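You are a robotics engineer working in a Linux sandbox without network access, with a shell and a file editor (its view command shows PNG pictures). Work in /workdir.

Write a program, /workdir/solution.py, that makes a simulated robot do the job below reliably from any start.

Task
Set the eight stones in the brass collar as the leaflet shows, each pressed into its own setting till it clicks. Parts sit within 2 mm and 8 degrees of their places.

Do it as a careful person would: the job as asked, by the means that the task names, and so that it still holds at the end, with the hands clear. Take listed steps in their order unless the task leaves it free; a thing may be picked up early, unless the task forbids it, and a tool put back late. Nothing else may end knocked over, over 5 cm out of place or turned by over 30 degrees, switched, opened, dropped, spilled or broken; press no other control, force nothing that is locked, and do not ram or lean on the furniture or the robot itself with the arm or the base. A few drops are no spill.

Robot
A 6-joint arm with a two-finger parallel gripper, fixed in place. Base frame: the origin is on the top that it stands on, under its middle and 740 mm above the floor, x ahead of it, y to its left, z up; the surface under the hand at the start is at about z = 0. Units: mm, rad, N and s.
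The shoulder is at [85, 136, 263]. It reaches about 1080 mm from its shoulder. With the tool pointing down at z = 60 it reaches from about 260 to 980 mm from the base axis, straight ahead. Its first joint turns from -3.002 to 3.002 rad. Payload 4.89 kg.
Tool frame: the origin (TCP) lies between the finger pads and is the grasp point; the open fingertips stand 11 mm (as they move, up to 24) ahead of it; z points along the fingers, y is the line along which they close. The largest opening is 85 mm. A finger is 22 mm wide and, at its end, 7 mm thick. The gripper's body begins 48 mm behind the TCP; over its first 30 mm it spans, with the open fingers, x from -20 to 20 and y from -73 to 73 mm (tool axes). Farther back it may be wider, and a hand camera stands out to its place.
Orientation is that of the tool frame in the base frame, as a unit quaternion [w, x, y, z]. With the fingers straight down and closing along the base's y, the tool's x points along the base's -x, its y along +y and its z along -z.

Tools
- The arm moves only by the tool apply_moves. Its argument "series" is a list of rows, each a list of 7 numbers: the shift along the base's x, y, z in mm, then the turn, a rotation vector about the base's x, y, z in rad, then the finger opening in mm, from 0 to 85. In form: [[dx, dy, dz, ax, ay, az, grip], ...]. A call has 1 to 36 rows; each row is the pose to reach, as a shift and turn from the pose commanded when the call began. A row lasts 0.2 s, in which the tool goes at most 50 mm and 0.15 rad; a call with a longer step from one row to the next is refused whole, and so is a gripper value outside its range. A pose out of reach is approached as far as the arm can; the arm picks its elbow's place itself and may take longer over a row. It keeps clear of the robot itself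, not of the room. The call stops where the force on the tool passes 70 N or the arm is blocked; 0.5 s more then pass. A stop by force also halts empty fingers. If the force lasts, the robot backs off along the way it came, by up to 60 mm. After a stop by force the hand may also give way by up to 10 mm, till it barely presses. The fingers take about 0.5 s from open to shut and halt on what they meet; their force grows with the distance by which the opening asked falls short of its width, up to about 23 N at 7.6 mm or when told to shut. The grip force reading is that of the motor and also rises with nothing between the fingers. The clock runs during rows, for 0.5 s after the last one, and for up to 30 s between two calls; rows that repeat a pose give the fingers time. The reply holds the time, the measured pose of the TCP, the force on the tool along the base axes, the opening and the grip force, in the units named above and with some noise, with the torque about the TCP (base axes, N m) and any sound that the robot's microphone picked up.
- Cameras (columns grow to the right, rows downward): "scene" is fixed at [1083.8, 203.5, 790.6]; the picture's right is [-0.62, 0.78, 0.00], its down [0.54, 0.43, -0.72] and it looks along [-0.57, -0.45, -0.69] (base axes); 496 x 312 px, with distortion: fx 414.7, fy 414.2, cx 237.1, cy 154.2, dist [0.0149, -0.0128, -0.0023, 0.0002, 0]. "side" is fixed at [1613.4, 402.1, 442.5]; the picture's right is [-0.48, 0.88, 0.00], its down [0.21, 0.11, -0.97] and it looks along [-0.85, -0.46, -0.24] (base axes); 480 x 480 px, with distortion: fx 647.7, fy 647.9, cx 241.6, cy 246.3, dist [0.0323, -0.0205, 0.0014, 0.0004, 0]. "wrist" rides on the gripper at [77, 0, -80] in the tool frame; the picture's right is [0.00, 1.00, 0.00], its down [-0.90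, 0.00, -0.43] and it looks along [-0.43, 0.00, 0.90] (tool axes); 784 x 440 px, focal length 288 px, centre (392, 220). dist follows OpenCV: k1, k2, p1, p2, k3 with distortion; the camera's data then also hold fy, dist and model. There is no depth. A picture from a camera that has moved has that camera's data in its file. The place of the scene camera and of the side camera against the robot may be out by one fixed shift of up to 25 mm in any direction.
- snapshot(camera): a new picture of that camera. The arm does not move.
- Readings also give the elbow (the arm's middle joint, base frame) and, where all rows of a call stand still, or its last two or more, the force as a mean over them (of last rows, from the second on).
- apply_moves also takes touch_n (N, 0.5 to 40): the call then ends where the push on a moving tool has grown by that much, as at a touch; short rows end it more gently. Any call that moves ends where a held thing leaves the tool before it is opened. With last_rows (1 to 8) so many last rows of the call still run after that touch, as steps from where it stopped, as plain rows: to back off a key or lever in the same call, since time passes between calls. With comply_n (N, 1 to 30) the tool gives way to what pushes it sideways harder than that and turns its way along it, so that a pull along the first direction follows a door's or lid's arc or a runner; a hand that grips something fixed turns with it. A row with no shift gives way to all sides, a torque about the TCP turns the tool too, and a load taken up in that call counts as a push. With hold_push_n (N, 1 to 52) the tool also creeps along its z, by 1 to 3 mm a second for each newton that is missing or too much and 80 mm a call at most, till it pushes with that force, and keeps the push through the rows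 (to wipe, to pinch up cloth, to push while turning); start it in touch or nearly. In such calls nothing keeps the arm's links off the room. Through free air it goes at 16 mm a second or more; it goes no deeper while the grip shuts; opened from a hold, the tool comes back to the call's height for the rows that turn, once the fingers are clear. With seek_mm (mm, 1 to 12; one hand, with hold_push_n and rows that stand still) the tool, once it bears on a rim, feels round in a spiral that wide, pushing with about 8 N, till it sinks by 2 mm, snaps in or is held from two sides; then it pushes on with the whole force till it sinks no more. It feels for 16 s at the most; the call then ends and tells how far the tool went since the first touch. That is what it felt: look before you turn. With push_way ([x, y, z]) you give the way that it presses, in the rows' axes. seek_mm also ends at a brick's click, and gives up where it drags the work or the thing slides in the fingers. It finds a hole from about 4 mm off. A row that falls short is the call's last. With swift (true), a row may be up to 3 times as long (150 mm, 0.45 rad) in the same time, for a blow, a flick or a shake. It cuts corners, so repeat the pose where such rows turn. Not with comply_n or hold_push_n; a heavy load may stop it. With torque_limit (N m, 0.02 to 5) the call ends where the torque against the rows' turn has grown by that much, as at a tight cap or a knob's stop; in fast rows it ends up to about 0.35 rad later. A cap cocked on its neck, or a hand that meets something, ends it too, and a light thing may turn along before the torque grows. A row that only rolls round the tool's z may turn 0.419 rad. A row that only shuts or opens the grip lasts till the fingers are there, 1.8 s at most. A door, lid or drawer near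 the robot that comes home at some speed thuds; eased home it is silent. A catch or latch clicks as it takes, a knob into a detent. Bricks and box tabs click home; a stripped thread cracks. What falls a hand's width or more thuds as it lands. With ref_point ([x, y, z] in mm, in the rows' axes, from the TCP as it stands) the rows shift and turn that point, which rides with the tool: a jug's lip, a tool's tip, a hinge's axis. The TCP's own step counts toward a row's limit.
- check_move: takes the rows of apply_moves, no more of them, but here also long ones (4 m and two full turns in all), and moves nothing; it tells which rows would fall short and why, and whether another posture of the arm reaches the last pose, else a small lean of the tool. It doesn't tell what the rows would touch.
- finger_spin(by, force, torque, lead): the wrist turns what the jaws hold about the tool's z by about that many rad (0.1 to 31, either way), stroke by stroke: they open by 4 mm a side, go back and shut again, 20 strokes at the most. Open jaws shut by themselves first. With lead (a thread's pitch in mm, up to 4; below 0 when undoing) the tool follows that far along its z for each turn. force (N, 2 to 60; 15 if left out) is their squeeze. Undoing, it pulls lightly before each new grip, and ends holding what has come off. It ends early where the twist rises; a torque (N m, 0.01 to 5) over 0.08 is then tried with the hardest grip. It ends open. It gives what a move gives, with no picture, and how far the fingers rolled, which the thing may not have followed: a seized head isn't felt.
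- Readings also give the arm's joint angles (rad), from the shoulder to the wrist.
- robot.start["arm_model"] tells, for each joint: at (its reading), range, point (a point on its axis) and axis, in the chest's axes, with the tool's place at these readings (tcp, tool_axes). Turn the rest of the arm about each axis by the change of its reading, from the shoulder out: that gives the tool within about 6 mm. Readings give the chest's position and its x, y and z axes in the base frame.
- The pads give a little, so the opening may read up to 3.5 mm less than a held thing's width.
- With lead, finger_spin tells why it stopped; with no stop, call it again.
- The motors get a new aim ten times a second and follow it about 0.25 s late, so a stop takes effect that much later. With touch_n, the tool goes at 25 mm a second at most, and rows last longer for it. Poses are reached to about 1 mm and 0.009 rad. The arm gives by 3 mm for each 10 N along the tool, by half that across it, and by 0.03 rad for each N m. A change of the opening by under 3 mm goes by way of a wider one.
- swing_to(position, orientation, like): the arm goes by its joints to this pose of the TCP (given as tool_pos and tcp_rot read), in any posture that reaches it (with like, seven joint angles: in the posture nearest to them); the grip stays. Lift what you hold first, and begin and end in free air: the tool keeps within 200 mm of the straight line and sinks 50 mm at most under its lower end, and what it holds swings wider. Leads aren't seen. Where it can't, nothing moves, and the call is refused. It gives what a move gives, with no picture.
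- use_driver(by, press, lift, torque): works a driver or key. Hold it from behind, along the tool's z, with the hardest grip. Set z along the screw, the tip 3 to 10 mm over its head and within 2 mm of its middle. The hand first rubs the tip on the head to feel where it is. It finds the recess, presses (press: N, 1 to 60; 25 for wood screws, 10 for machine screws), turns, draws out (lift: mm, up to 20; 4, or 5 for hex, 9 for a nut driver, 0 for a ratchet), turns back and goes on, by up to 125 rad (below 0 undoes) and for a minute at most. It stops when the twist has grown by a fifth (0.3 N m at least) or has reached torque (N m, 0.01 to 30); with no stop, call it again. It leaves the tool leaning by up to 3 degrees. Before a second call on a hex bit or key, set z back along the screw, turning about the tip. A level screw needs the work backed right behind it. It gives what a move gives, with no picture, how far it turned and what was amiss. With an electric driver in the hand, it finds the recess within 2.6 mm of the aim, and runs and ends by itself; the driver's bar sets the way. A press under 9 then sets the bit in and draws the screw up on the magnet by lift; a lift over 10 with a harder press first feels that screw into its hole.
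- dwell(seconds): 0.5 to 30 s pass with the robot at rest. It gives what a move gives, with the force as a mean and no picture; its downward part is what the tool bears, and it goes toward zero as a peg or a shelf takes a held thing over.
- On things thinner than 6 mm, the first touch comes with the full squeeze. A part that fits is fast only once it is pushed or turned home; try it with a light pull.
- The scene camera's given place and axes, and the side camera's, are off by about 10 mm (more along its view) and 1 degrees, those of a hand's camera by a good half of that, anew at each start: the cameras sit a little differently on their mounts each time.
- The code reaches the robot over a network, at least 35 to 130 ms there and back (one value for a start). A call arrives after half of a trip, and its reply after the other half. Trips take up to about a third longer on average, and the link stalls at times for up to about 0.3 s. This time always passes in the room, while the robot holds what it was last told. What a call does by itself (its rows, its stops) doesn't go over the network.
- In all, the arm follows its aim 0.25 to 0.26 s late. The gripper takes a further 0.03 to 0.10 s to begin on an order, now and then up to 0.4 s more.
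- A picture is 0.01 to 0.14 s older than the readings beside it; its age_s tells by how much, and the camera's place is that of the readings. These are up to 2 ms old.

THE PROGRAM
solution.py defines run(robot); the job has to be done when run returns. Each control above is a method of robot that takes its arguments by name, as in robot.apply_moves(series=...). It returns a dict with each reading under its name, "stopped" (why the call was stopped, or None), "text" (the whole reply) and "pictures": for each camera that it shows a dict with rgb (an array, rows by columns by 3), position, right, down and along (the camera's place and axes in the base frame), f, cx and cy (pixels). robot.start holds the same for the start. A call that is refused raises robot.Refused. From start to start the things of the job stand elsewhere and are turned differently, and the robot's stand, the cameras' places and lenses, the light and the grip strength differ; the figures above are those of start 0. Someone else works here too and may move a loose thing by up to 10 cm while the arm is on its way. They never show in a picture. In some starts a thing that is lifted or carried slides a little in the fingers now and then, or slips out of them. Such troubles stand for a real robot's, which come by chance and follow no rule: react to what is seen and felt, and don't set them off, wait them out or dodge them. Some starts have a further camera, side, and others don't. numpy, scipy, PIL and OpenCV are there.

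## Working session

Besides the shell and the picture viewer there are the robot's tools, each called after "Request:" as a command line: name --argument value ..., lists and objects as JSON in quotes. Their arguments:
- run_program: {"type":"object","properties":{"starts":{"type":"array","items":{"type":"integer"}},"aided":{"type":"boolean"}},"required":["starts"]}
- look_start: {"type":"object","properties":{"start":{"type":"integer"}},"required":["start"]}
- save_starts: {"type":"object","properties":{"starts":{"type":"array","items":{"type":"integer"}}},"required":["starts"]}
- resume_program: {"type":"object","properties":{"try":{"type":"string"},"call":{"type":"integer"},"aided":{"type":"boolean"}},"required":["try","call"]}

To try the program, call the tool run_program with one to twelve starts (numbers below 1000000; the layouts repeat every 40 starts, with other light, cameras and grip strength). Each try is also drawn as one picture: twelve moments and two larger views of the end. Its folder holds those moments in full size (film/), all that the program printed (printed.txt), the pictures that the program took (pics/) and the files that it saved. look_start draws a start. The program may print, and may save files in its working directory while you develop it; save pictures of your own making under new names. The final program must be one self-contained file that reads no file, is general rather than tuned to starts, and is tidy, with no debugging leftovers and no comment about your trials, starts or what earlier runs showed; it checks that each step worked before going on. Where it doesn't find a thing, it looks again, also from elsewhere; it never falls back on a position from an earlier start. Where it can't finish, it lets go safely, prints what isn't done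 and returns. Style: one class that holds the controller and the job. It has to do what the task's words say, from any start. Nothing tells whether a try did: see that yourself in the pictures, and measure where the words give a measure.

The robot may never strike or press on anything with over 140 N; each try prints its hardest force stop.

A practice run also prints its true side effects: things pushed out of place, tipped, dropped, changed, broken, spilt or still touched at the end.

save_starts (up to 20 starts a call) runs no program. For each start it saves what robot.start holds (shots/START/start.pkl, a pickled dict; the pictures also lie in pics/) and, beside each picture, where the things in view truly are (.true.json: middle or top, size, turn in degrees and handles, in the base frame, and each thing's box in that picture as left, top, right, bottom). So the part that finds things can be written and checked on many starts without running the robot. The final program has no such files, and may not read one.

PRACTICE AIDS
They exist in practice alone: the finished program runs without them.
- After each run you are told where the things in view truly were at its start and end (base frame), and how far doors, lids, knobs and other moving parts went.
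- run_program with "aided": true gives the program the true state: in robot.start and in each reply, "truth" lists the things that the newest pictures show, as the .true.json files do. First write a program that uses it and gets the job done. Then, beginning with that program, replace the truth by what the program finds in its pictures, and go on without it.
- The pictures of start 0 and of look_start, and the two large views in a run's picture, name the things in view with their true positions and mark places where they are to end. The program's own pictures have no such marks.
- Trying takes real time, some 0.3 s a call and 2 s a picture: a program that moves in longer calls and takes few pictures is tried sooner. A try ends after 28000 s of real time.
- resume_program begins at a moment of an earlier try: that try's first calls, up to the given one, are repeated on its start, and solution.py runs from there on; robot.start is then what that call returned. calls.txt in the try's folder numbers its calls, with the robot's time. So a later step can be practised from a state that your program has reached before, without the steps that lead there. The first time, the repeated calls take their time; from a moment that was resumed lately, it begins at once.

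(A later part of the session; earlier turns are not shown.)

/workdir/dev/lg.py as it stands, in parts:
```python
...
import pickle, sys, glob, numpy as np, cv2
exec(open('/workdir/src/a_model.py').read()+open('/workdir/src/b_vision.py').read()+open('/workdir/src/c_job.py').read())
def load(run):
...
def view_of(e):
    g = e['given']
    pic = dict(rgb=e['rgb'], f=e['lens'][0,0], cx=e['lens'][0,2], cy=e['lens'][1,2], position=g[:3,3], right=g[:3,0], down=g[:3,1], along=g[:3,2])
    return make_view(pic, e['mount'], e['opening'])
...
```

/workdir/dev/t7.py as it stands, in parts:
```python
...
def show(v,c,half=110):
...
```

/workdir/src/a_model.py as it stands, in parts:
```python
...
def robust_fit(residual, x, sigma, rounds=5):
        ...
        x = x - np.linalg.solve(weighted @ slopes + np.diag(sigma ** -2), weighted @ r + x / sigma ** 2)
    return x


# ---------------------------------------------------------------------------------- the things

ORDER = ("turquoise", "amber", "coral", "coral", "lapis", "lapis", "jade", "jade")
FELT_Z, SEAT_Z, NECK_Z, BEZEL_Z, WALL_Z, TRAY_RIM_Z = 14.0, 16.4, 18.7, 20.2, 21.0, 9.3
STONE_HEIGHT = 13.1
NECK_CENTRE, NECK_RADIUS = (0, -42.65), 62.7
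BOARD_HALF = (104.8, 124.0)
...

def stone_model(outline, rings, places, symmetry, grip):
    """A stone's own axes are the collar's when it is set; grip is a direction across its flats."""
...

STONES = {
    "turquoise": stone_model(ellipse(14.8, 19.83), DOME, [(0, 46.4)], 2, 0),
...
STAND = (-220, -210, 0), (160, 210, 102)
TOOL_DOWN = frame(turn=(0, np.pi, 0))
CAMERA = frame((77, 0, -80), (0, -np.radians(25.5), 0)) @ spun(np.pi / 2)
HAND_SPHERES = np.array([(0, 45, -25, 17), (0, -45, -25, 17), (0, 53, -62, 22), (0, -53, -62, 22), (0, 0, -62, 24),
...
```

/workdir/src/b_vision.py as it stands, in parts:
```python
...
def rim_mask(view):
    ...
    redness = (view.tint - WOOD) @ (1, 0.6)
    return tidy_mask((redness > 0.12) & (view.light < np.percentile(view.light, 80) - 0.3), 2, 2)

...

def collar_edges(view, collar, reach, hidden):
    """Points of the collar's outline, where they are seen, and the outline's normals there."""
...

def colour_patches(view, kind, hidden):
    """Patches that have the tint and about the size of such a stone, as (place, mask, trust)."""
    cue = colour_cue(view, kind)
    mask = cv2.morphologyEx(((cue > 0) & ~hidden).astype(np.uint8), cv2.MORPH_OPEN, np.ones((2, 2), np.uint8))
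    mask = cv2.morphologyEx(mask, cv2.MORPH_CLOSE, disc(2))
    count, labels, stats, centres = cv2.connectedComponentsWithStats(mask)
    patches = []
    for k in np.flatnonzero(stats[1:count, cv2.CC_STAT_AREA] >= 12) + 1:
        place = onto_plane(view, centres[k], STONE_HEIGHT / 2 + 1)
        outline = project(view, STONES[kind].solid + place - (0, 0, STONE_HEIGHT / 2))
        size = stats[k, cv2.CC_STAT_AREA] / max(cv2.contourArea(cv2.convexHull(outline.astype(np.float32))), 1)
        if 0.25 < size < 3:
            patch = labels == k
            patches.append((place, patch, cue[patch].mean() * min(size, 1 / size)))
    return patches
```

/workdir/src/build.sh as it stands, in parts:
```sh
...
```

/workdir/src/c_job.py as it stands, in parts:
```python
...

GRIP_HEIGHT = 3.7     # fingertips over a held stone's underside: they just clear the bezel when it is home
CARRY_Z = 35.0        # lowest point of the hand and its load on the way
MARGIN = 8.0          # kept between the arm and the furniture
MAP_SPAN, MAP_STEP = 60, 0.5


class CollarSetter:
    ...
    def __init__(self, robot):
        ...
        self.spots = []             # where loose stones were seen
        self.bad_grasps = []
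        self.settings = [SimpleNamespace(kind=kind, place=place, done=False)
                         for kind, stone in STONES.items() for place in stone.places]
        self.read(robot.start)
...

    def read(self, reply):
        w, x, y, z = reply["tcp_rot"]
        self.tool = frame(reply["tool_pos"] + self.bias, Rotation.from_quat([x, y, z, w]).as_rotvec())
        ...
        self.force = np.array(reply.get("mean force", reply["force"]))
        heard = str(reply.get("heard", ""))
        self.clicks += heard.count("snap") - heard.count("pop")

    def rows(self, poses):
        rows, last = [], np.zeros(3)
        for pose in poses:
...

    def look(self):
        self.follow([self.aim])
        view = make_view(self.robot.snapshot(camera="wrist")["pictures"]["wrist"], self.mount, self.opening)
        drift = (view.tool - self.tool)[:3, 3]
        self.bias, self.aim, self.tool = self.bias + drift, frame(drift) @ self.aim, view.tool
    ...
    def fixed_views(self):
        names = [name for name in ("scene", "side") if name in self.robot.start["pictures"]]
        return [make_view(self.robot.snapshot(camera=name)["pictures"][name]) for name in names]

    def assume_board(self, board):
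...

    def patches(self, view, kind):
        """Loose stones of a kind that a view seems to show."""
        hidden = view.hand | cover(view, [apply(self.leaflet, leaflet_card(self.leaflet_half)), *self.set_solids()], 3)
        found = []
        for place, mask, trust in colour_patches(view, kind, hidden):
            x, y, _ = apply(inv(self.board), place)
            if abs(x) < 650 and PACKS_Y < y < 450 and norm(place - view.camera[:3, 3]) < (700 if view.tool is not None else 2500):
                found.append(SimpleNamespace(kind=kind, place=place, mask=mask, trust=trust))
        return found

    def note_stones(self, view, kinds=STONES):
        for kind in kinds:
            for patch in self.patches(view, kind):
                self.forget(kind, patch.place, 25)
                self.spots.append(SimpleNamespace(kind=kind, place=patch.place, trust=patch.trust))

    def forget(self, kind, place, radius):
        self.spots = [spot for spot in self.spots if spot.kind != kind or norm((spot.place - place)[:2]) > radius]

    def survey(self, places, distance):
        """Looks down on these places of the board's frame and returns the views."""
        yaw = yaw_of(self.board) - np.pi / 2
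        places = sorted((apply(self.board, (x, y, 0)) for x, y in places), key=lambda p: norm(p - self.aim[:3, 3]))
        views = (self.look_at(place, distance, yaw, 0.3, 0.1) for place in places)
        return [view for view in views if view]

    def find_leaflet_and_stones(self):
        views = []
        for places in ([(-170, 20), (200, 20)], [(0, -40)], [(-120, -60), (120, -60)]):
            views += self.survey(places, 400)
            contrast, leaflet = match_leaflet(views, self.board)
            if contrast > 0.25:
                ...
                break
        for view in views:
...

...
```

View /tmp/o.png

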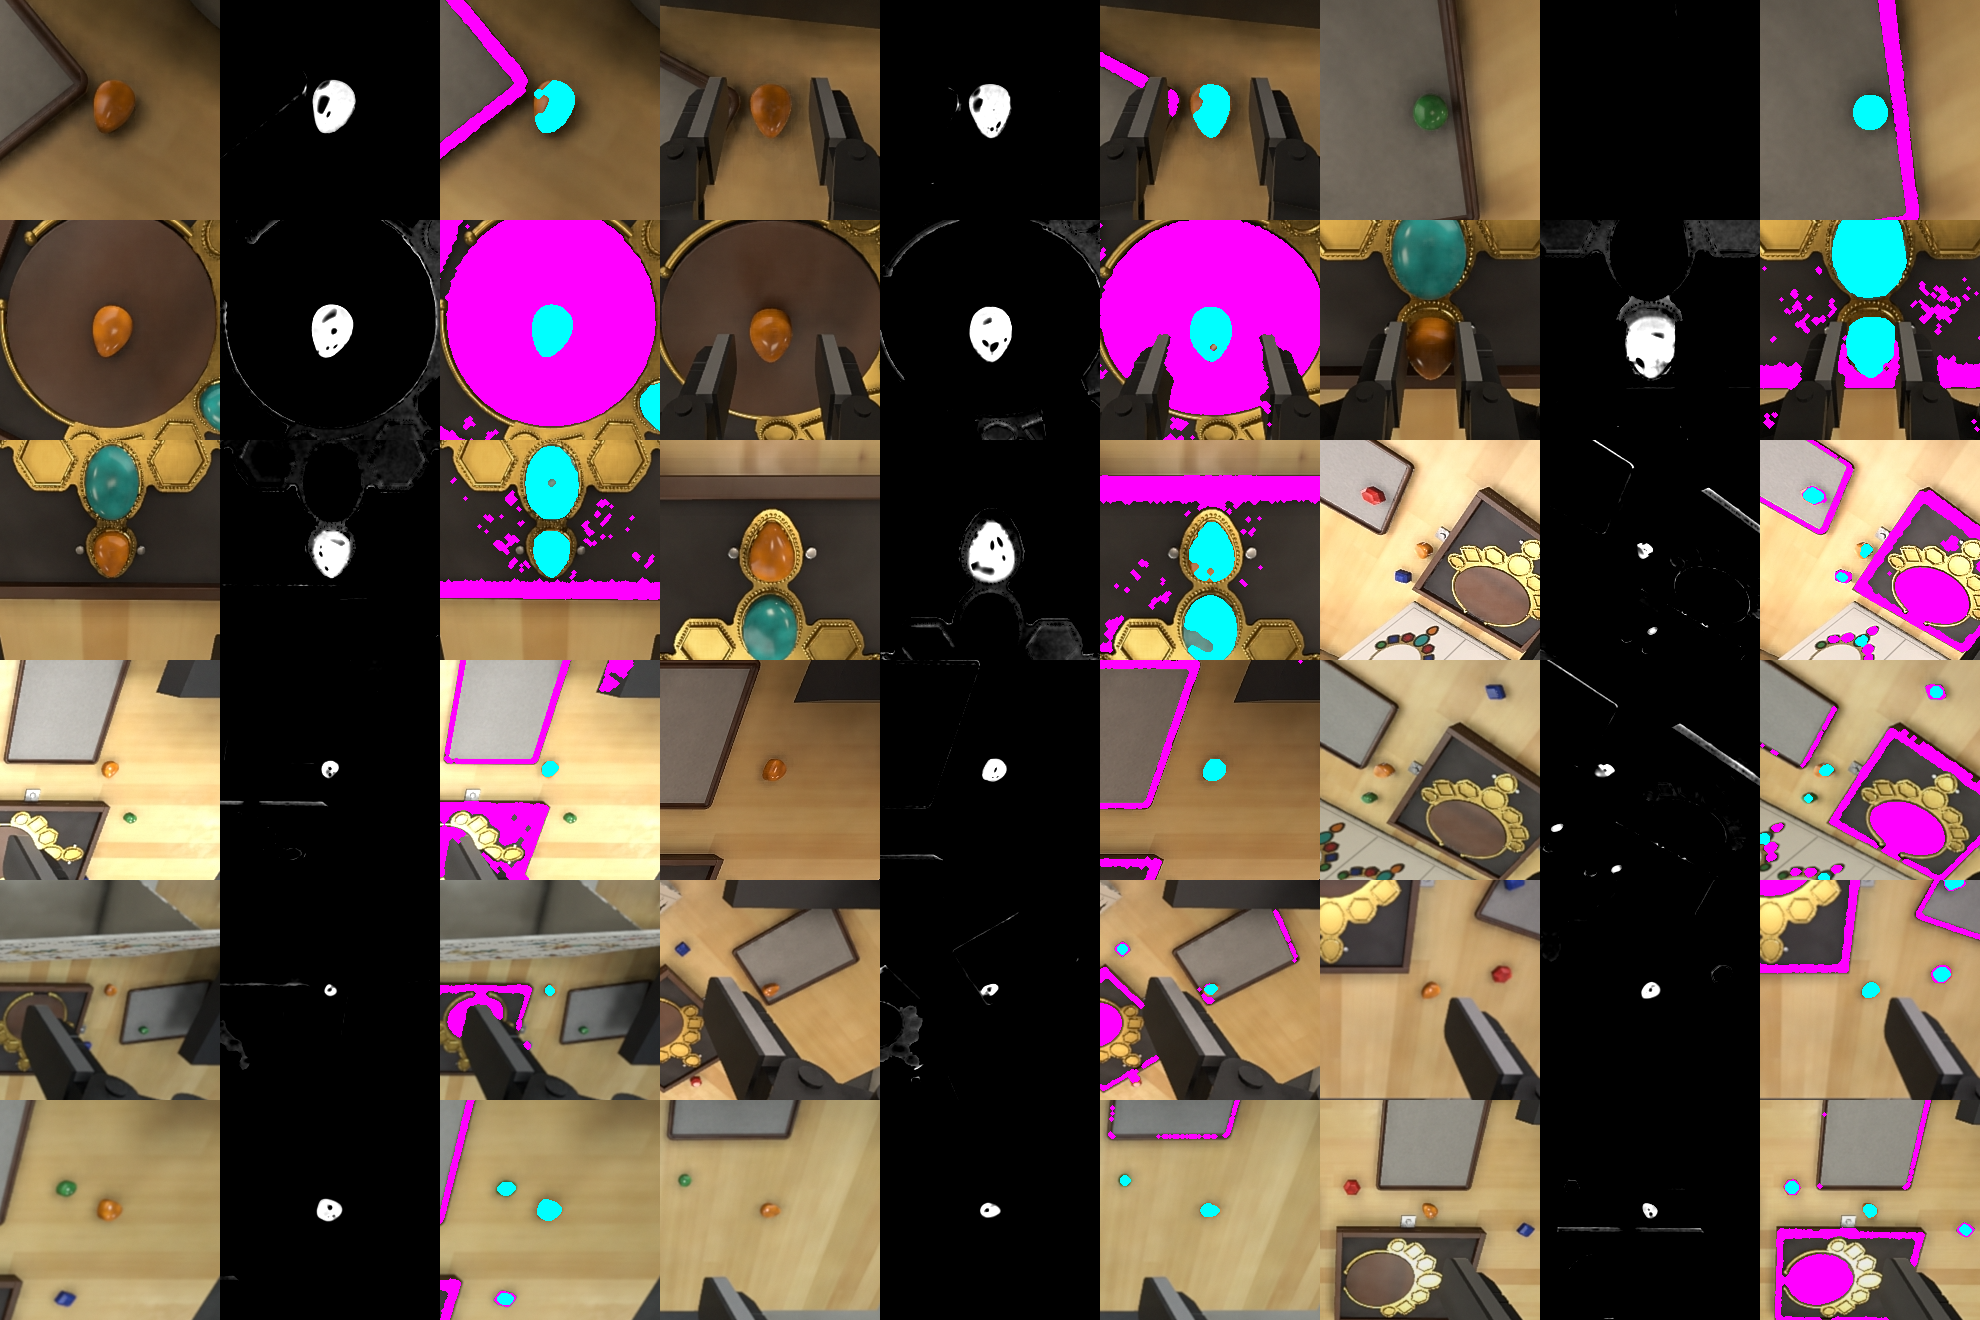

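```bash
cd /workdir/src; python - <<'EOF'
s=open('a_model.py').read()
s=s.replace('''ORDER = ("turquoise", "amber", "coral", "coral", "lapis", "lapis", "jade", "jade")
''','')
s=s.replace("STONE_HEIGHT = 13.1\n","STONE_HEIGHT, GIRDLE_Z = 13.1, 4.8\n")
old=s[s.index('def stone_model'):s.index('STONES = {')]
new='''def girdle_grip(outline, yaw, symmetry, flats):
    """Where upright fingers, turned by yaw, close on a stone; square grips are those that line it up."""
    x, y, _ = apply(spun(-yaw), outline).T
    near, far, width = x[y < y.min() + 0.05].mean(), x[y > y.max() - 0.05].mean(), np.ptp(y)
    return SimpleNamespace(pose=level(0, 0, GIRDLE_Z, yaw) @ frame(((near + far) / 2, y.min() + width / 2, 0)) @ TOOL_DOWN,
                           width=width, skew=abs(far - near) / width,
                           square=abs(np.sin((yaw + np.pi / 2 - flats) * max(symmetry, 2) / 2)) < 0.01)


def stone_model(outline, rings, places, symmetry, flats):
    """A stone's own axes are the collar's when it is set; flats is a direction across its flat sides."""
    solid = np.vstack([np.c_[outline * scale, np.full(len(outline), z)] for scale, z in rings])
    yaws = np.arange(12) * np.pi / 6
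    rests = [spun(yaw) @ frame(turn=(0, over, 0)) for over in (0, np.pi) for yaw in yaws[:max(12 // symmetry, 1)]]
    rests += [spun(yaw) @ frame(turn=(0, over, 0)) @ spun(-flats)
              for over in (np.pi / 2, -np.pi / 2)[:1 + (symmetry == 1)] for yaw in yaws]
    return SimpleNamespace(outline=outline, solid=solid, places=places, symmetry=symmetry,
                           rests=[rest @ frame((0, 0, -STONE_HEIGHT / 2)) for rest in rests],
                           grips=[girdle_grip(outline, k * np.pi / 12, symmetry, flats) for k in range(24)])


# In the order of the leaflet's steps.
'''
s=s.replace(old,new)
s=s.replace("TOOL_DOWN = frame(turn=(0, np.pi, 0))\n","")
s=s.replace('''    return x


# ---------------------------------------------------------------------------------- the things
''','''    return x


TOOL_DOWN = frame(turn=(0, np.pi, 0))


# ---------------------------------------------------------------------------------- the things
''')
open('a_model.py','w').write(s)

s=open('b_vision.py').read()
s=s.replace("redness > 0.12","redness > 0.11")
old=s[s.index('def collar_edges'):s.index('def collar_edges')]
s=s.replace('''def collar_edges(''','''def refit_stone(kind, views, pose):
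    """Refines a stone's pose and its quality; it is taken to lie flat unless a tilt fits clearly better."""
    pose, quality = fit_stone(kind, views, pose, (3, 3, 4, 0.15, 0.15, 0.2), (6, 3, 2))
    if tilt_of(pose) < 0.3:
        flat = level(*apply(pose, (0, 0, GIRDLE_Z)), yaw_of(pose)) @ frame((0, 0, -GIRDLE_Z))
        flat, flat_quality = fit_stone(kind, views, flat, (3, 3, 3, 1e-3, 1e-3, 0.2), (2, 2))
        if tilt_of(pose) < 0.08 or flat_quality > quality - 0.1:
            return flat, flat_quality
    return pose, quality


def measure_stone(kind, views, place):
    """Pose and quality of a stone that the first of two views shows toward this place, however it lies."""
    eye = views[0].camera[:3, 3]
    ray = eye + np.outer((np.arange(5, 45) - eye[2]) / (place[2] - eye[2]), place - eye)
    blob = cv2.GaussianBlur((colour_cue(views[1], kind) > 0).astype(np.float32), (0, 0), 10)
    middle = frame(ray[sample(blob, project(views[1], ray)[None]).argmax()])
    fits = [fit_stone(kind, views, middle @ rest, (4, 4, 4, 0.2, 0.2, 0.5), (7, 4, 2)) for rest in STONES[kind].rests]
    pose, _ = max(fits, key=lambda fit: fit[1] - 0.1 * (tilt_of(fit[0]) > 0.8))
    return refit_stone(kind, views, pose)


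def collar_edges(''')
old=s[s.index('def colour_patches'):]
new='''def colour_patches(view, kind, hidden):
    """Patches that have the tint and about the size of such a stone, as (place, trust)."""
    cue = colour_cue(view, kind)
    mask = cv2.morphologyEx(((cue > 0) & ~hidden).astype(np.uint8), cv2.MORPH_OPEN, np.ones((2, 2), np.uint8))
    mask = cv2.morphologyEx(mask, cv2.MORPH_CLOSE, disc(2))
    count, labels, stats, centres = cv2.connectedComponentsWithStats(mask)
    patches = []
    for k in np.flatnonzero(stats[1:count, cv2.CC_STAT_AREA] >= 12) + 1:
        place = onto_plane(view, centres[k], STONE_HEIGHT / 2 + 1)
        shape = cover(view, [STONES[kind].solid + place - (0, 0, STONE_HEIGHT / 2)])
        patch = labels == k
        overlap = (patch & shape).sum() / (patch | shape).sum()
        if overlap > 0.25:
            patches.append((place, min(cue[patch].mean(), 0.2) * 5 * overlap))
    return patches


'''
s=s.replace(old,new)
open('b_vision.py','w').write(s)

s=open('c_job.py').read()
head=s[:s.index('    def patches(self, view, kind):')]
head=head.replace('''GRIP_HEIGHT = 3.7     # fingertips over a held stone's underside: they just clear the bezel when it is home
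CARRY_Z = 35.0        # lowest point of the hand and its load on the way
MARGIN = 8.0          # kept between the arm and the furniture
MAP_SPAN, MAP_STEP = 60, 0.5
''','''GRIP_HEIGHT = 4.0     # fingertips over a held stone's underside: they just clear the bezel when it is home
CARRY_Z = 38.0        # lowest point of the hand and its load on the way
MARGIN = 8.0          # kept between the arm and the furniture
MAP_SPAN, MAP_STEP = 60, 0.5
LEANS = (0, 0.15, -0.15, 0.3, -0.3, 0.45, -0.45, 0.6, -0.6, 0.72, -0.72)
TRIES = 15            # for each stone
''')
head=head.replace('''        self.bad_grasps = []
        self.settings = [SimpleNamespace(kind=kind, place=place, done=False)
''','''        self.bad_grasps, self.dragged = [], False
        self.settings = [SimpleNamespace(kind=kind, place=place, done=False, pressed=False)
''')
head=head.replace('''    def read(self, reply):
''','''    def listen(self, reply):
        heard = str(reply.get("heard", ""))
        self.clicks += heard.count("snap") - heard.count("pop")
        return reply

    def read(self, reply):
        self.listen(reply)
''')
head=head.replace('''        heard = str(reply.get("heard", ""))
        self.clicks += heard.count("snap") - heard.count("pop")

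    def rows''','''
    def rows''')
head=head.replace('''    def look(self):
        self.follow([self.aim])
        view = make_view(self.robot.snapshot(camera="wrist")["pictures"]["wrist"], self.mount, self.opening)
''','''    def picture(self, camera):
        return self.listen(self.robot.snapshot(camera=camera))["pictures"][camera]

    def look(self):
        self.follow([self.aim])
        view = make_view(self.picture("wrist"), self.mount, self.opening)
''')
head=head.replace('''        names = [name for name in ("scene", "side") if name in self.robot.start["pictures"]]
        return [make_view(self.robot.snapshot(camera=name)["pictures"][name]) for name in names]
''','''        return [make_view(self.picture(name)) for name in ("scene", "side") if name in self.robot.start["pictures"]]
''')
tail='''    def patches(self, view, kind):
        """Loose stones of a kind that a view seems to show."""
        hidden = view.hand | cover(view, [apply(self.leaflet, leaflet_card(self.leaflet_half)), *self.set_solids()], 3)
        found = []
        for place, trust in colour_patches(view, kind, hidden):
            x, y, _ = apply(inv(self.board), place)
            near = view.tool is None or norm(place - view.camera[:3, 3]) < 700
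            if abs(x) < 650 and PACKS_Y < y < 450 and near:
                found.append(SimpleNamespace(kind=kind, place=place, trust=trust))
        return found

    def note(self, kind, place, trust=1.0):
        self.forget(kind, place, 25)
        self.spots.append(SimpleNamespace(kind=kind, place=place, trust=trust))

    def note_stones(self, view, kinds=STONES):
        for kind in kinds:
            for patch in sorted(self.patches(view, kind), key=lambda patch: patch.trust):
                self.note(kind, patch.place, patch.trust)

    def forget(self, kind, place, radius):
        self.spots = [spot for spot in self.spots if spot.kind != kind or norm((spot.place - place)[:2]) > radius]

    def survey(self, places, distance):
        """Looks down on these places of the board's frame and returns the views."""
        yaw = yaw_of(self.board) - np.pi / 2
        places = sorted((apply(self.board, (x, y, 0)) for x, y in places), key=lambda p: norm(p - self.aim[:3, 3]))
        views = (self.look_at(place, distance, yaw, 0.3, 0.1) for place in places)
        return [view for view in views if view]

    def find_leaflet_and_stones(self):
        views = []
        for places in ([(-170, 20), (200, 20)], [(0, -40)], [(-120, -60), (120, -60)]):
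            views += self.survey(places, 400)
            contrast, leaflet = match_leaflet(views, self.board)
            if contrast > 0.25:
                self.leaflet, self.leaflet_half = leaflet, LEAFLET_HALF + 5
                break
        for view in views:
            self.note_stones(view)

    def look_aslant(self, place, top_view):
        """A second view of a stone, from a side on which nothing stands before it."""
        floor = self.heights(place[None, :2])[0]
        wedge = np.vstack([ellipse(r, r)[18:31] for r in (11, 14, 17, 21, 25)])
        now, rims = yaw_of(self.aim @ TOOL_DOWN), rim_mask(top_view) & ~stone_mask(top_view)

        def hindrance(turn):
            points = apply(level(*place[:2], TRAY_RIM_Z, now + turn), wedge)
            height = np.maximum(self.heights(points), TRAY_RIM_Z * carve([top_view], [rims], [top_view.hand], points))
            return np.maximum(height - floor, 0).mean() + 0.2 * abs(turn)

        turn = min(np.arange(-5, 7) * np.pi / 6, key=hindrance)
        return self.look_at(place + (0, 0, floor), 185, now + turn, above=-0.3)

    def inspect(self, kind, place):
        """Looks closely where a stone was seen, and follows it if it has been moved. None if there is none."""
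        for _ in range(4):
            self.forget(kind, place, 30)
            view = self.look_at(place, 165)
            patches = [patch for patch in self.patches(view, kind) if norm(patch.place - place) < 170] if view else []
            if not patches:
                break
            patch = max(patches, key=lambda patch: min(patch.trust, 0.4) - 1e-3 * norm(patch.place - place))
            centred, place = norm(patch.place - place) < 25, patch.place
            if centred and (side := self.look_aslant(place, view)):
                pose, quality = measure_stone(kind, [view, side], place)
                if quality > 0.4:
                    self.note(kind, place)
                    return SimpleNamespace(kind=kind, pose=pose, views=[view, side])
                if patch.trust < 0.4:
                    break
        return None

    def locate(self, kind):
        """Finds a loose stone of this kind: where one was seen, else by looking over the whole table."""
        rough = [(-170, 20), (200, 20)]
        close = list(product((-330, -110, 110, 330), (-110, 150)))
        for search in (list, lambda: self.survey(rough, 400), self.fixed_views, lambda: self.survey(close, 260)):
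            for view in search():
                self.note_stones(view, [kind])
            for _ in range(6):
                spots = [spot for spot in self.spots if spot.kind == kind]
                if not spots:
                    break
                best = max(spots, key=lambda spot: min(spot.trust, 0.4) - 1e-4 * norm(spot.place - self.aim[:3, 3]))
                if stone := self.inspect(kind, best.place):
                    return stone
        raise RuntimeError(f"no loose {kind} stone is in sight")

    # ------------------------------------------------------------------------------ planning

    def heights(self, places):
        """Height of the board, the collar and the stones in it at these places."""
        points = apply(inv(self.collar), places[..., :2])
        height = look_up(BOARD, BOARD_STEP, points)[..., 0]
        for setting in self.settings:
            if setting.done:
                outline = STONES[setting.kind].outline
                sides = unit(np.roll(outline, -1, 0) - outline)[:, ::-1] * (1, -1)
                inside = ((points[..., :2] - setting.place) @ sides.T <= (outline * sides).sum(1) + 0.5).all(-1)
                height = np.where(inside, SEAT_Z + STONE_HEIGHT, height)
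        return height

    def clutter(self, places, stone):
        """Height of what stands round a loose stone: the leaflet, and the rims and stones that its views show."""
        solid = apply(stone.pose, STONES[stone.kind].solid)
        floor = solid[:, 2].min()
        board = apply(self.board, list(product(*[(-half, half) for half in BOARD_HALF], (0, WALL_Z))))
        own = [view.hand | cover(view, [solid], 3) for view in stone.views]
        rims = carve(stone.views, map(rim_mask, stone.views),
                     [hidden | cover(view, [board], 2) for view, hidden in zip(stone.views, own)],
                     apply(frame((0, 0, TRAY_RIM_Z - 1)), places))
        others = carve(stone.views, map(stone_mask, stone.views), own, apply(frame((0, 0, floor + 6)), places))
        x, y, _ = np.moveaxis(apply(inv(self.leaflet), places), 2, 0)
        card = (np.abs(x) < self.leaflet_half) * (4 - y) / np.tan(LEAFLET_LEAN)
        return np.max([card, tidy_mask(rims, 0, 2) * TRAY_RIM_Z, floor + tidy_mask(others, 0, 4) * STONE_HEIGHT], 0)

    def ground(self, centre, stone=None):
        """Height maps round a place, each grown sideways by a margin."""
        places = grid(MAP_SPAN, MAP_STEP) + centre[:2]
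        height = np.maximum(self.heights(places), self.clutter(places, stone) if stone else 0).astype(np.float32)
        maps = {margin: cv2.dilate(height, disc(margin / MAP_STEP)) for margin in (0.5, 1.5, 3.0)}
        return SimpleNamespace(centre=centre[:2], maps=maps)

    @staticmethod
    def room(ground, points, dip=0.0):
        """The widest margin by which these points of the fingers clear the ground; 0 if they do not."""
        return max([margin for margin, heights in ground.maps.items()
                    if (points[:, 2] + dip > look_up(heights, MAP_STEP, points[:, :2] - ground.centre)).all()], default=0)

    def free_settings(self, kind):
        return [(setting, self.ground(self.seat(setting)[:3, 3])) for setting in self.settings
                if setting.kind == kind and not setting.done]

    def placings(self, kind, held, width, settings):
        """Ways to bring a stone so held into a free setting, as (cost, setting, turn, opening), best first."""
        stone, ways = STONES[kind], []
        for (setting, ground), k in product(settings, range(stone.symmetry)):
            turn = spun(2 * np.pi * k / stone.symmetry)
            tool = self.seat(setting) @ turn @ inv(held)
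            if self.clearance(tool) < MARGIN or abs(posture(tool)[0][5]) > 2.9:
                continue
            for gap in (5.0, 3.0, 1.8):
                margin = self.room(ground, apply(tool, finger_points(width, width + 2 * gap)), 1.5)
                if margin:
                    inward = unit(apply(self.collar, (0, 20, 0)) - self.seat(setting)[:3, 3]) @ tool[:3, 0]
                    ways.append((1 - inward + (5 - gap) + (3 - margin), setting, turn, width + 2 * gap))
                    break
        return sorted(ways, key=lambda way: way[0])

    def fit_fingers(self, ground, tool, width, shift):
        """The best of the small changes to a grasp that make room for the fingers."""
        options = []
        for along, higher in product((0, 3.5, -3.5, 7, -7), (0, 1.7)):
            if abs(shift + along) > 9:
                continue
            moved = tool @ frame((shift + along, 0, -higher))
            failed = sum(gap_between(moved, bad) < 12 and norm(turn_between(moved, bad)) < 0.35 for bad in self.bad_grasps)
            for gap in (4, 2.5, 1.5):
                margin = self.room(ground, apply(moved, finger_points(width, width + 2 * gap)))
                cost = (0.5 * abs(along) + 4 * higher + 1.2 * (4 - gap) + 1.5 * (3 - margin)
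                        + 6 * (margin < 1) + 30 * (margin == 0) + 10 * failed)
                options.append(SimpleNamespace(tool=moved, opening=width + 2 * gap, cost=cost, cramped=margin == 0))
                if cost == 0:
                    return options[-1]
        return min(options, key=lambda option: option.cost)

    def grasps(self, stone):
        """Ways to grip a stone. With one that is ready it can go straight into a setting."""
        model, options = STONES[stone.kind], []
        ground, settings = self.ground(stone.pose[:3, 3], stone), self.free_settings(stone.kind)
        bottom = apply(stone.pose, model.solid)[:, 2].min() - model.solid[:, 2].min()
        for grip in model.grips:
            girdle = stone.pose @ grip.pose
            if abs(girdle[2, 1]) > 0.25:
                continue
            plumb = np.arctan2(-girdle[2, 0], -girdle[2, 2])
            back = frame((0, 0, np.clip(girdle[2, 3] - bottom - GRIP_HEIGHT, 0.5, 5) - tip_ahead(grip.width)))
            ways = []
            if grip.square and tilt_of(stone.pose) < 0.02:
                ways = self.placings(stone.kind, inv(grip.pose @ back), grip.width, settings)
            for lean in LEANS:
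                tool = girdle @ frame(turn=(0, plumb + lean, 0)) @ back
                if self.clearance(tool) < MARGIN - 8:
                    continue
                grasp = self.fit_fingers(ground, tool, grip.width, np.clip(25 * lean, -8.5, 8.5))
                grasp.grip, grasp.ready = grip, bool(ways) and lean == 0
                askew = (plumb + lean + 2) % (2 * np.pi) - 2
                grasp.cost += ((ways[0][0] if grasp.ready else 12) + 2 * (not grip.square) + 10 * grip.skew
                               + 6 * abs(lean) + 15 * max(askew - 0.9, -0.6 - askew, 0) + 20 * abs(girdle[2, 1])
                               + 0.5 * norm(turn_between(self.aim, tool)))
                if self.clearance(grasp.tool) >= MARGIN:
                    options.append(grasp)
        return options

    # ------------------------------------------------------------------------------ handling

    def approach(self, stone):
        """Brings the open fingers over a stone and measures it from there. Returns the grasp, if there is one."""
        def below(grasp):
            return gap_between(grasp.tool, self.aim) < 9 and norm(turn_between(self.aim, grasp.tool)) < 0.15

        for loyalty in (0, 5, 15, 100):
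            for grasp in sorted(self.grasps(stone), key=lambda grasp: grasp.cost - loyalty * below(grasp))[:40]:
                if loyalty and below(grasp):
                    return grasp
                if self.travel(raised(grasp.tool, 24), grasp.tool, grasp.opening + 6):
                    break
            else:
                break
            stone.views.append(self.look())
            stone.pose, quality = refit_stone(stone.kind, stone.views, stone.pose)
            if quality < 0.3:
                self.note_stones(stone.views[-1], [stone.kind])
                raise RuntimeError(f"the {stone.kind} stone is no longer where it was")
        return None

    def pick(self, stone, grasp):
        self.bad_grasps.append(grasp.tool)
        self.grip = grasp.opening
        over = raised(grasp.tool, 13)
        self.move(over)
        self.settle(over, (0.6, 0.6, 1.5))
        self.move(raised(self.aim, grasp.tool[2, 3] - self.tool[2, 3] + 0.5), pace=4, touch_n=4)
        if self.tool[2, 3] > grasp.tool[2, 3] + 2.5:
            raise RuntimeError(f"the fingers met something beside the {stone.kind} stone")
        self.settle(grasp.tool, (1.2, 1.2, 0.45))
        before = self.tool
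        self.set_grip(0)
        narrowest = min(grip.width for grip in STONES[stone.kind].grips)
        if not narrowest - 3.5 < self.opening < grasp.grip.width + 3 or self.tool[2, 3] > before[2, 3] + 1.5:
            raise RuntimeError(f"the grip on the {stone.kind} stone failed")
        pose = inv(grasp.tool) @ stone.pose
        pose[[0, 2], 3] = (inv(self.tool) @ stone.pose)[[0, 2], 3]
        self.held = SimpleNamespace(kind=stone.kind, pose=pose, width=grasp.grip.width)
        self.forget(stone.kind, stone.pose[:3, 3], 20)
        self.move(raised(self.aim, 12), pace=6)
        self.bad_grasps = []

    def drag(self, stone):
        """Draws a stone that cannot be gripped into the open, with the shut fingertips on its top."""
        solid = apply(stone.pose, STONES[stone.kind].solid)
        top = np.r_[solid[:, :2].mean(0), solid[:, 2].max()]
        low = self.ground(top, stone).maps[0.5] < solid[:, 2].min() + 1
        free = (cv2.distanceTransform(low.astype(np.uint8), cv2.DIST_L2, 5) * MAP_STEP).clip(0, 35)
        home = unit(self.board[:2, 3] - top[:2])
        ways = sorted(ellipse(1, 1)[::2], key=lambda way: -look_up(free, MAP_STEP, np.outer((5, 14, 25), way)).sum()
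                      - 8 * way @ home)
        yaw = yaw_of(self.aim @ TOOL_DOWN)
        for way, lean, turn in product(ways[:4], LEANS + (0.9,), sorted(np.arange(-5, 7) * np.pi / 6, key=abs)):
            tool = tool_pose(top, yaw + turn, lean) @ frame((11 * np.sign(lean), 0, -tip_ahead(0)))
            shift = frame((*(25 * way), -0.7))
            if self.clearance(shift @ tool) >= MARGIN and self.travel(raised(tool, 10), tool, 0.0):
                break
        else:
            raise RuntimeError(f"the {stone.kind} stone is out of reach")
        self.settle(raised(tool, 10), (1, 1, 2))
        if self.move(raised(self.aim, -14), pace=2, touch_n=3):
            self.move(shift @ self.aim, pace=3)
            self.note(stone.kind, apply(shift, top))
        self.move(raised(self.aim, 14), pace=6)

    def let_go(self, opening):
        """Opens the fingers and lifts them off the stone."""
        held, self.held = self.held, None
        self.note(held.kind, apply(self.tool @ held.pose, (0, 0, STONE_HEIGHT / 2)))
        self.set_grip(opening)
        self.move(raised(self.aim, 16), pace=6)

    def put_aside(self):
        """Lays the held stone on the neck form, as upright as the arm can, to be gripped afresh."""
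        held = self.held
        places = [apply(self.board, (x, -45, NECK_Z)) for x in (0, 32, -32)]
        place = max(places, key=lambda p: min([norm((spot.place - p)[:2]) for spot in self.spots] + [45]))
        askew = (np.arctan2(held.pose[0, 2], -held.pose[2, 2]) + 2) % (2 * np.pi) - 2
        yaw = yaw_of(self.aim @ TOOL_DOWN)
        leans = sorted([*np.arange(-0.7, 1.21, 0.1), np.clip(askew, -0.7, 1.2)], key=lambda lean: abs(lean - askew))
        for lean, turn in product(leans, sorted(np.arange(-11, 13) * np.pi / 12, key=abs)):
            tool = tool_pose((0, 0, 0), yaw + turn, lean)
            middle = apply(tool @ held.pose, (0, 0, STONE_HEIGHT / 2))
            tool[:3, 3] = place - (*middle[:2], self.lowest(tool))
            if self.travel(raised(tool, 10), tool):
                self.move(raised(self.aim, -16), pace=3, touch_n=3)
                return self.let_go(max(self.opening, held.width) + 10)
        raise RuntimeError("there is no way to the neck form")

    def check_hold(self, view):
        """Measures the held stone again; tells whether it still sits in the fingers as it was gripped."""
        held, sigma = self.held, (2, 1, 0.01, 1e-3, 1e-3, 0.05)
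        pose, quality = fit_stone(held.kind, [view], view.tool @ held.pose, sigma, (6, 3, 2), view.tool)
        pose = inv(view.tool) @ pose
        moved = norm((pose - held.pose)[:3, 3])
        held.pose = pose
        return quality > 0.35 and moved < 1.5

    def insert(self):
        """Lowers the held stone into a setting and lets go. Returns the setting, or None if it still holds it."""
        held = self.held
        for _, setting, turn, opening in self.placings(held.kind, held.pose, held.width, self.free_settings(held.kind)):
            home = self.seat(setting) @ turn @ inv(held.pose)
            if self.travel(raised(home, 9), home):
                break
        else:
            return None
        for _ in range(2):
            view = self.look()
            if not self.check_hold(view):
                return None
            self.track_collar(view, [apply(view.tool @ held.pose, STONES[held.kind].solid)])
            home = self.seat(setting) @ turn @ inv(held.pose)
            self.move(raised(home, 6.5))
            self.settle(raised(home, 6.5), (0.5, 0.5, 1.5), 2)
            clicks = self.clicks
            while self.clicks <= clicks and self.force[2] < 4.5 and self.aim[2, 3] > home[2, 3] - 4:
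                self.steer(home, 1.0, 0.5 * (self.tool[2, 3] > home[2, 3] + 2))
            setting.done = self.clicks > clicks
            if setting.done or self.tool[2, 3] < home[2, 3] + 2.2:
                self.let_go(opening)
                return setting
            self.move(raised(self.aim, home[2, 3] + 9 - self.aim[2, 3]), pace=4)
        return None

    def press(self, setting):
        """Presses on a stone with the shut fingers. It is set if it clicks, or has clicked and is still down."""
        top = apply(self.seat(setting), (0, 0, STONE_HEIGHT + tip_ahead(0)))
        yaw = yaw_of(self.aim @ TOOL_DOWN)
        for tool in (tool_pose(top, yaw + turn) for turn in (0, 0.8, -0.8, 1.6, -1.6, np.pi)):
            if self.travel(raised(tool, 12), tool, 0.0):
                break
        else:
            raise RuntimeError(f"there is no way to press on the {setting.kind} stone")
        clicks = self.clicks
        self.move(raised(tool, 3), pace=4, touch_n=4)
        while self.clicks <= clicks and self.force[2] < 9 and self.aim[2, 3] > tool[2, 3] - 6:
            self.steer(tool, 1.0, 0.5 * (self.force[2] < 1.5))
        setting.done = self.clicks > clicks or (setting.done and abs(self.tool[2, 3] - tool[2, 3]) < 1.2)
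        setting.pressed = not setting.done
        self.move(raised(self.aim, 14), pace=5)
        if not setting.done:
            self.note(setting.kind, self.seat(setting)[:3, 3])

    def count_set(self):
        return sum(setting.done for setting in self.settings)

    def press_popped(self, last):
        """Presses the set stones, from the last one outward, until each pop has been made good by a click."""
        for setting in sorted(self.settings, key=lambda setting: norm(np.subtract(setting.place, last.place))):
            if setting.done and self.clicks < self.count_set():
                self.press(setting)
        self.clicks = self.count_set()

    def set_stone(self, kind):
        """One try at bringing a stone of this kind a step nearer to being set."""
        stone = self.locate(kind)
        setting = next((setting for setting in self.settings if setting.kind == kind and not setting.done
                        and gap_between(stone.pose, self.seat(setting)) < 2.5 and tilt_of(stone.pose) < 0.35), None)
        if setting is None or setting.pressed:
            grasp = self.approach(stone)
            stuck = grasp is None or grasp.cramped or len(self.bad_grasps) % 3 == 2
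            self.dragged = grasp is None or (stuck and setting is None and not self.dragged)
            if self.dragged:
                return self.drag(stone)
            self.pick(stone, grasp)
            setting = self.insert() if grasp.ready else None
            if setting is None:
                return self.put_aside()
        else:
            setting.done = self.clicks > self.count_set()
        if not setting.done:
            self.press(setting)
        if not setting.done:
            raise RuntimeError(f"the {kind} stone did not click")
        self.forget(kind, self.seat(setting)[:3, 3], 20)
        self.press_popped(setting)

    def check_collar(self):
        """Looks over the collar, and presses any stone that may not be in place."""
        view = self.look_at(apply(self.collar, (0, 30, 0)), 230)
        for setting in self.settings:
            core = apply(self.seat(setting), STONES[setting.kind].solid * (0.8, 0.8, 0.3) + (0, 0, 8))
            shown = view and (colour_cue(view, setting.kind)[cover(view, [core])] > 0).mean() > 0.4
            if setting.done and not shown:
                self.press(setting)
        self.press_popped(self.settings[-1])

    def recover(self):
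        """After a step has failed: no stone in the fingers, and the fingers off whatever they touch."""
        if self.held and self.opening < 8:
            self.note(self.held.kind, self.tool[:3, 3] * (1, 1, 0))
            self.held = None
        if not self.held and self.grip < self.opening - 5:
            self.set_grip(self.opening + 5)
        self.move(raised(self.aim, max(0, CARRY_Z + 2 - self.lowest(self.aim))), pace=10)
        if self.held:
            self.put_aside()

    def attempt(self, step, *arguments):
        """Runs a step; if it fails, says so and gets the hand free. Tells whether it worked."""
        try:
            step(*arguments)
            return True
        except (RuntimeError, self.robot.Refused) as trouble:
            print(f"Trouble: {trouble}")
        for _ in range(3):
            try:
                self.recover()
                break
            except (RuntimeError, self.robot.Refused) as trouble:
                print(f"Trouble while getting the hand free: {trouble}")
        return False

    def prepare(self):
        self.calibrate(self.find_board())
        self.find_leaflet_and_stones()

    def withdraw(self):
        self.move(raised(self.aim, max(0, 130 - self.aim[2, 3])))

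    def missing(self):
        return [setting.kind for setting in self.settings if not setting.done]

    def run(self):
        if any(self.attempt(self.prepare) for _ in range(3)):
            tries = {kind: TRIES * len(stone.places) for kind, stone in STONES.items()}
            while kind := next((kind for kind in self.missing() if tries[kind]), None):
                tries[kind] -= 1
                if self.attempt(self.set_stone, kind) and not self.missing():
                    self.attempt(self.check_collar)
        self.attempt(self.withdraw)
        print(f"Not set: {', '.join(self.missing())}" if self.missing() else "All eight stones are set.")


def run(robot):
    CollarSetter(robot).run()
'''
open('c_job.py','w').write(head+tail)
EOF
cat > d_debug.py <<'EOF'


# ---- development only
import time, pickle, functools, traceback
np.set_printoptions(suppress=True, linewidth=220, precision=2)
LOG = []
def P(T): return f"[{T[0,3]:.1f} {T[1,3]:.1f} {T[2,3]:.1f} yaw {np.degrees(yaw_of(T)):.1f} tilt {np.degrees(tilt_of(T)):.1f}]"
_fit, _refit, _measure, FITS = fit_stone, refit_stone, measure_stone, []
def fit_stone(kind, views, pose, sigma, *a, **k):
    r = _fit(kind, views, pose, sigma, *a, **k); FITS.append(r); return r
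def refit_stone(kind, views, pose):
    n = len(FITS); r = _refit(kind, views, pose); LOG[-1]['fit'] = (kind, r[0])
    print(f"      refit {kind} n={len(views)} {P(r[0])} q {r[1]:.2f}  (free tilt {np.degrees(tilt_of(FITS[n][0])):.1f} q {FITS[n][1]:.2f})"); return r
def measure_stone(kind, views, place):
    FITS.clear(); t0 = time.process_time(); r = _measure(kind, views, place)
    best = [max([q for p, q in FITS[:len(STONES[kind].rests)] if lo <= tilt_of(p) < hi] + [0]) for lo, hi in ((0, .8), (.8, 2.2), (2.2, 4))]
    print(f"      MEASURE {kind} up {best[0]:.2f} side {best[1]:.2f} over {best[2]:.2f} {time.process_time()-t0:.1f}s"); return r
class Dbg(CollarSetter):
    t = 0; n = 0; truth = None
    def listen(self, reply):
        self.t = reply.get('t', self.t); self.truth = reply.get('truth', self.truth)
        if reply.get('heard') or reply.get('stopped'): print(f"   t={self.t} heard {reply.get('heard')} stop {(reply.get('stopped') or '')[:60]} z {reply['tool_pos'][2]} F {reply['force']} op {reply['opening']}")
        return super().listen(reply)
    def look(self):
        v = super().look(); self.n += 1
        LOG.append(dict(t=self.t, rgb=cv2.imencode('.png', v.rgb.astype(np.uint8))[1], given=v.given, lens=v.lens, opening=self.opening, mount=self.mount, collar=self.collar, board=self.board, leaflet=self.leaflet, caller=traceback.extract_stack()[-2].name + '/' + traceback.extract_stack()[-3].name,
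                        held=self.held and (self.held.kind, self.held.pose.copy()), done=[s.done for s in self.settings], truth=self.truth, bias=self.bias))
        print(f"    look #{self.n-1} t={self.t} {LOG[-1]['caller']} tool {self.tool[:3,3]}")
        return v
    def steer(self, goal, *a):
        super().steer(goal, *a); print(f"        steer off {(self.tool-goal)[:3,3]} aim {(self.aim-goal)[:3,3]} F {self.force}")
    def calibrate(self, v):
        super().calibrate(v); print('mount', self.mount[:3,3], turn_between(np.eye(4), self.mount)*1000, 'collar', P(self.collar))
    def find_leaflet_and_stones(self):
        super().find_leaflet_and_stones(); print('leaflet', P(self.leaflet), self.leaflet_half, P(inv(self.board)@self.leaflet), [(s.kind, s.place[:2].round().tolist(), round(float(s.trust),2)) for s in self.spots])
    def track_collar(self, v, *a):
        old = self.collar; super().track_collar(v, *a); print(f"      collar {P(self.collar)} moved", [ (apply(self.collar,p)-apply(old,p))[:2].round(1).tolist() for p in ((0,70),(70,-5),(-70,-5))])
    def grasps(self, stone):
        t0 = time.process_time(); r = super().grasps(stone)
        if r: g = min(r, key=lambda g: g.cost); print(f"      grasps {len(r)} best cost {g.cost:.1f} ready {g.ready} open {g.opening-g.grip.width:.1f} lean {np.degrees(np.pi-tilt_of(g.tool)):.0f} {time.process_time()-t0:.1f}s")
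        return r
    def ground(self, centre, stone=None):
        g = super().ground(centre, stone)
        if stone: LOG[-1]['ground'] = (g.centre, g.maps[0.5].astype(np.float16), stone.kind, stone.pose)
        return g
    def pick(self, stone, g):
        print(f"   t={self.t} PICK cost {g.cost:.1f} ready {g.ready} cramped {g.cramped} lean {np.degrees(np.pi-tilt_of(g.tool)):.0f} tilt {np.degrees(tilt_of(stone.pose)):.0f}")
        super().pick(stone, g); print(f"   t={self.t} held {self.held.pose[:3,3]} op {self.opening} width {self.held.width:.1f}")
    def check_hold(self, v):
        old = self.held.pose; r = super().check_hold(v); print(f"      HOLD {self.held.kind} {r} moved {(self.held.pose-old)[:3,3]} turn {np.degrees(turn_between(old, self.held.pose)[2]):.1f} q {FITS[-1][1]:.2f}"); return r
    def press(self, s):
        super().press(s); print(f"   t={self.t} PRESS {s.kind} -> {s.done}")
    def drag(self, s):
        print(f"   t={self.t} DRAG"); super().drag(s)
    def put_aside(self):
        print(f"   t={self.t} ASIDE"); super().put_aside(); print(f"      aside lean {np.degrees(np.pi-tilt_of(self.tool)):.0f}")
    def set_stone(self, kind):
        print(f"== t={self.t} {kind} clicks {self.clicks}"); super().set_stone(kind)
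def run(robot):
    d = Dbg(robot)
    try: d.run()
    finally:
        print('END t', d.t, 'clicks', d.clicks, 'looks', d.n)
        pickle.dump(LOG, open('log.pkl', 'wb'))
EOF
sed -i "s/pic = dict(rgb=e\['rgb'\],/pic = dict(rgb=e['rgb'] if e['rgb'].ndim==3 else cv2.imdecode(e['rgb'],1),/" ../dev/lg.py
./build.sh; cd ../dev; cat > t8.py <<'EOF'
exec(open('/workdir/dev/lg.py').read())
import time
L = load('012')
def P(T): return f"[{T[0,3]:.1f} {T[1,3]:.1f} {T[2,3]:.1f} yaw {np.degrees(yaw_of(T)):.1f} tilt {np.degrees(tilt_of(T)):.1f}]"
_fit=fit_stone; F=[]
def fit_stone(*a,**k):
    r=_fit(*a,**k); F.append(r); return r
class Rob: start=pickle.load(open('../shots/0/start.pkl','rb'))
for n in range(1,len(L)):
    if L[n]['caller'].startswith('approach') and L[n-1]['caller'].endswith('inspect') and 'ground' in L[n-1]:
        c,m,kind,pose=L[n-1]['ground']; vs=[view_of(L[n-1]),view_of(L[n])]
        pt=colour_patches(vs[0],kind,vs[0].hand); place,trust=min(pt,key=lambda p:norm(p[0]-pose[:3,3]))
        F.clear(); t0=time.time(); p,q=measure_stone(kind,vs,place); t1=time.time()
        best = [max([q for p, q in F[:len(STONES[kind].rests)] if lo <= tilt_of(p) < hi] + [0]) for lo, hi in ((0, .8), (.8, 2.2), (2.2, 4))]
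        j=CollarSetter(Rob); j.board,j.collar,j.leaflet=L[n]['board'],L[n]['collar'],L[n]['leaflet']; j.aim=vs[1].tool
        for s,d in zip(j.settings,L[n]['done']): s.done=d
        G=j.grasps(SimpleNamespace(kind=kind,pose=p,views=vs)); g=min(G,key=lambda g:g.cost) if G else None
        print(n,kind,f'trust {trust:.2f}',P(p),f'q {q:.2f}',np.round(best,2),f'{t1-t0:.1f}s', g and f'cost {g.cost:.1f} {g.ready} {g.cramped} {time.time()-t1:.1f}s')
EOF
python t8.py
```

```text
10 turquoise trust 0.69 [657.5 -92.6 0.4 yaw 125.8 tilt 0.0] q 0.96 [0.98 0.27 0.99] 0.3s cost 0.0 True False 0.2s
13 turquoise trust 0.86 [618.0 -125.9 0.4 yaw 168.3 tilt 0.0] q 0.92 [0.93 0.29 0.92] 0.3s cost 0.0 True False 0.2s
18 amber trust 0.64 [181.6 -46.7 1.2 yaw -83.0 tilt 0.0] q 0.80 [0.83 0.29 0.88] 0.6s cost 56.8 False True 0.1s
20 amber trust 0.67 [181.6 -46.6 1.5 yaw -82.8 tilt 0.0] q 0.83 [0.84 0.44 0.84] 0.6s cost 57.1 False True 0.1s
22 amber trust 0.68 [181.4 -46.8 1.0 yaw -82.7 tilt 0.0] q 0.78 [0.76 0.5  0.78] 0.5s cost 56.8 False True 0.1s
24 amber trust 0.66 [181.5 -46.8 1.0 yaw -83.5 tilt 0.0] q 0.76 [0.73 0.43 0.73] 0.5s cost 57.1 False True 0.1s
26 amber trust 0.67 [181.1 -45.8 -2.0 yaw -84.3 tilt 10.7] q 0.88 [0.74 0.47 0.71] 0.5s cost 59.9 False True 0.1s
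28 amber trust 0.68 [181.5 -46.8 1.4 yaw -83.2 tilt 0.0] q 0.79 [0.8 0.4 0.8] 0.6s cost 57.1 False True 0.1s
30 amber trust 0.67 [181.5 -46.9 1.2 yaw -82.6 tilt 0.0] q 0.82 [0.82 0.39 0.82] 0.6s cost 56.8 False True 0.1s
32 amber trust 0.68 [181.4 -46.7 1.2 yaw -82.1 tilt 0.0] q 0.77 [0.8  0.39 0.8 ] 0.6s cost 57.1 False True 0.1s
35 amber trust 0.65 [448.0 -346.5 19.4 yaw -74.7 tilt 0.0] q 0.78 [0.78 0.32 0.74] 0.6s cost 0.0 True False 0.2s
40 amber trust 0.66 [447.8 -309.7 19.6 yaw -56.6 tilt 0.0] q 0.67 [0.8  0.23 0.78] 0.7s cost 0.0 True False 0.2s
47 amber trust 0.74 [449.3 -212.3 17.2 yaw -1.2 tilt 0.0] q 0.37 [0.4  0.21 0.36] 0.6s cost 0.1 True False 0.8s
49 amber trust 0.76 [449.1 -213.3 19.1 yaw 2.2 tilt 0.0] q 0.40 [0.4  0.26 0.41] 0.6s cost 0.0 True False 0.6s
51 coral trust 0.86 [316.0 -386.6 -0.8 yaw -5.4 tilt 0.0] q 0.74 [0.79 0.48 0.79] 0.2s cost 0.6 True False 0.6s
56 coral trust 0.88 [580.1 -392.0 0.0 yaw -11.0 tilt 0.0] q 0.90 [0.87 0.41 0.87] 0.2s cost 0.1 True False 0.6s
59 coral trust 0.81 [521.7 -346.4 18.9 yaw 53.6 tilt 4.8] q 0.56 [0.57 0.27 0.61] 0.2s cost 12.5 False False 0.4s
63 coral trust 0.78 [449.5 -347.6 19.3 yaw -0.5 tilt 0.0] q 0.83 [0.86 0.3  0.87] 0.2s cost 0.1 True False 0.2s
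120 lapis trust 0.75 [885.5 -267.0 -0.1 yaw 28.2 tilt 0.0] q 0.98 [0.93 0.77 0.93] 0.2s cost 0.2 True False 0.2s
124 lapis trust 0.80 [449.5 -347.9 20.1 yaw 0.8 tilt 0.0] q 0.79 [0.93 0.47 0.92] 0.2s cost 0.2 True False 0.2s
128 lapis trust 0.73 [254.0 -438.3 0.2 yaw 39.1 tilt 0.0] q 0.82 [0.88 0.33 0.88] 0.2s cost 0.2 True False 0.2s
131 lapis trust 0.72 [276.1 -424.1 -0.6 yaw 44.7 tilt 0.0] q 0.91 [0.9  0.84 0.9 ] 0.2s cost 0.2 True False 0.2s
136 jade trust 0.85 [595.6 -190.7 -0.3 yaw -2.0 tilt 0.0] q 0.88 [0.97 0.63 0.94] 0.2s cost 0.1 True False 0.8s
141 jade trust 0.96 [255.8 -115.0 4.3 yaw -4.3 tilt 0.0] q 0.91 [0.89 0.74 0.9 ] 0.2s cost 14.8 False False 0.5s
146 jade trust 0.95 [255.7 -115.1 4.0 yaw 1.5 tilt 0.0] q 0.91 [0.9  0.72 0.9 ] 0.2s cost 14.7 False False 0.5s
151 jade trust 0.96 [255.3 -114.9 4.3 yaw 0.5 tilt 0.0] q 0.96 [0.89 0.7  0.9 ] 0.2s cost 14.7 False False 0.5s
156 jade trust 0.95 [255.7 -114.7 6.3 yaw 2.3 tilt 0.0] q 0.86 [0.89 0.68 0.91] 0.2s cost 14.0 False False 0.5s
159 jade trust 0.83 [450.1 -347.8 18.8 yaw -1.0 tilt 0.0] q 0.83 [0.81 0.68 0.79] 0.2s cost 0.1 True False 0.5s
```

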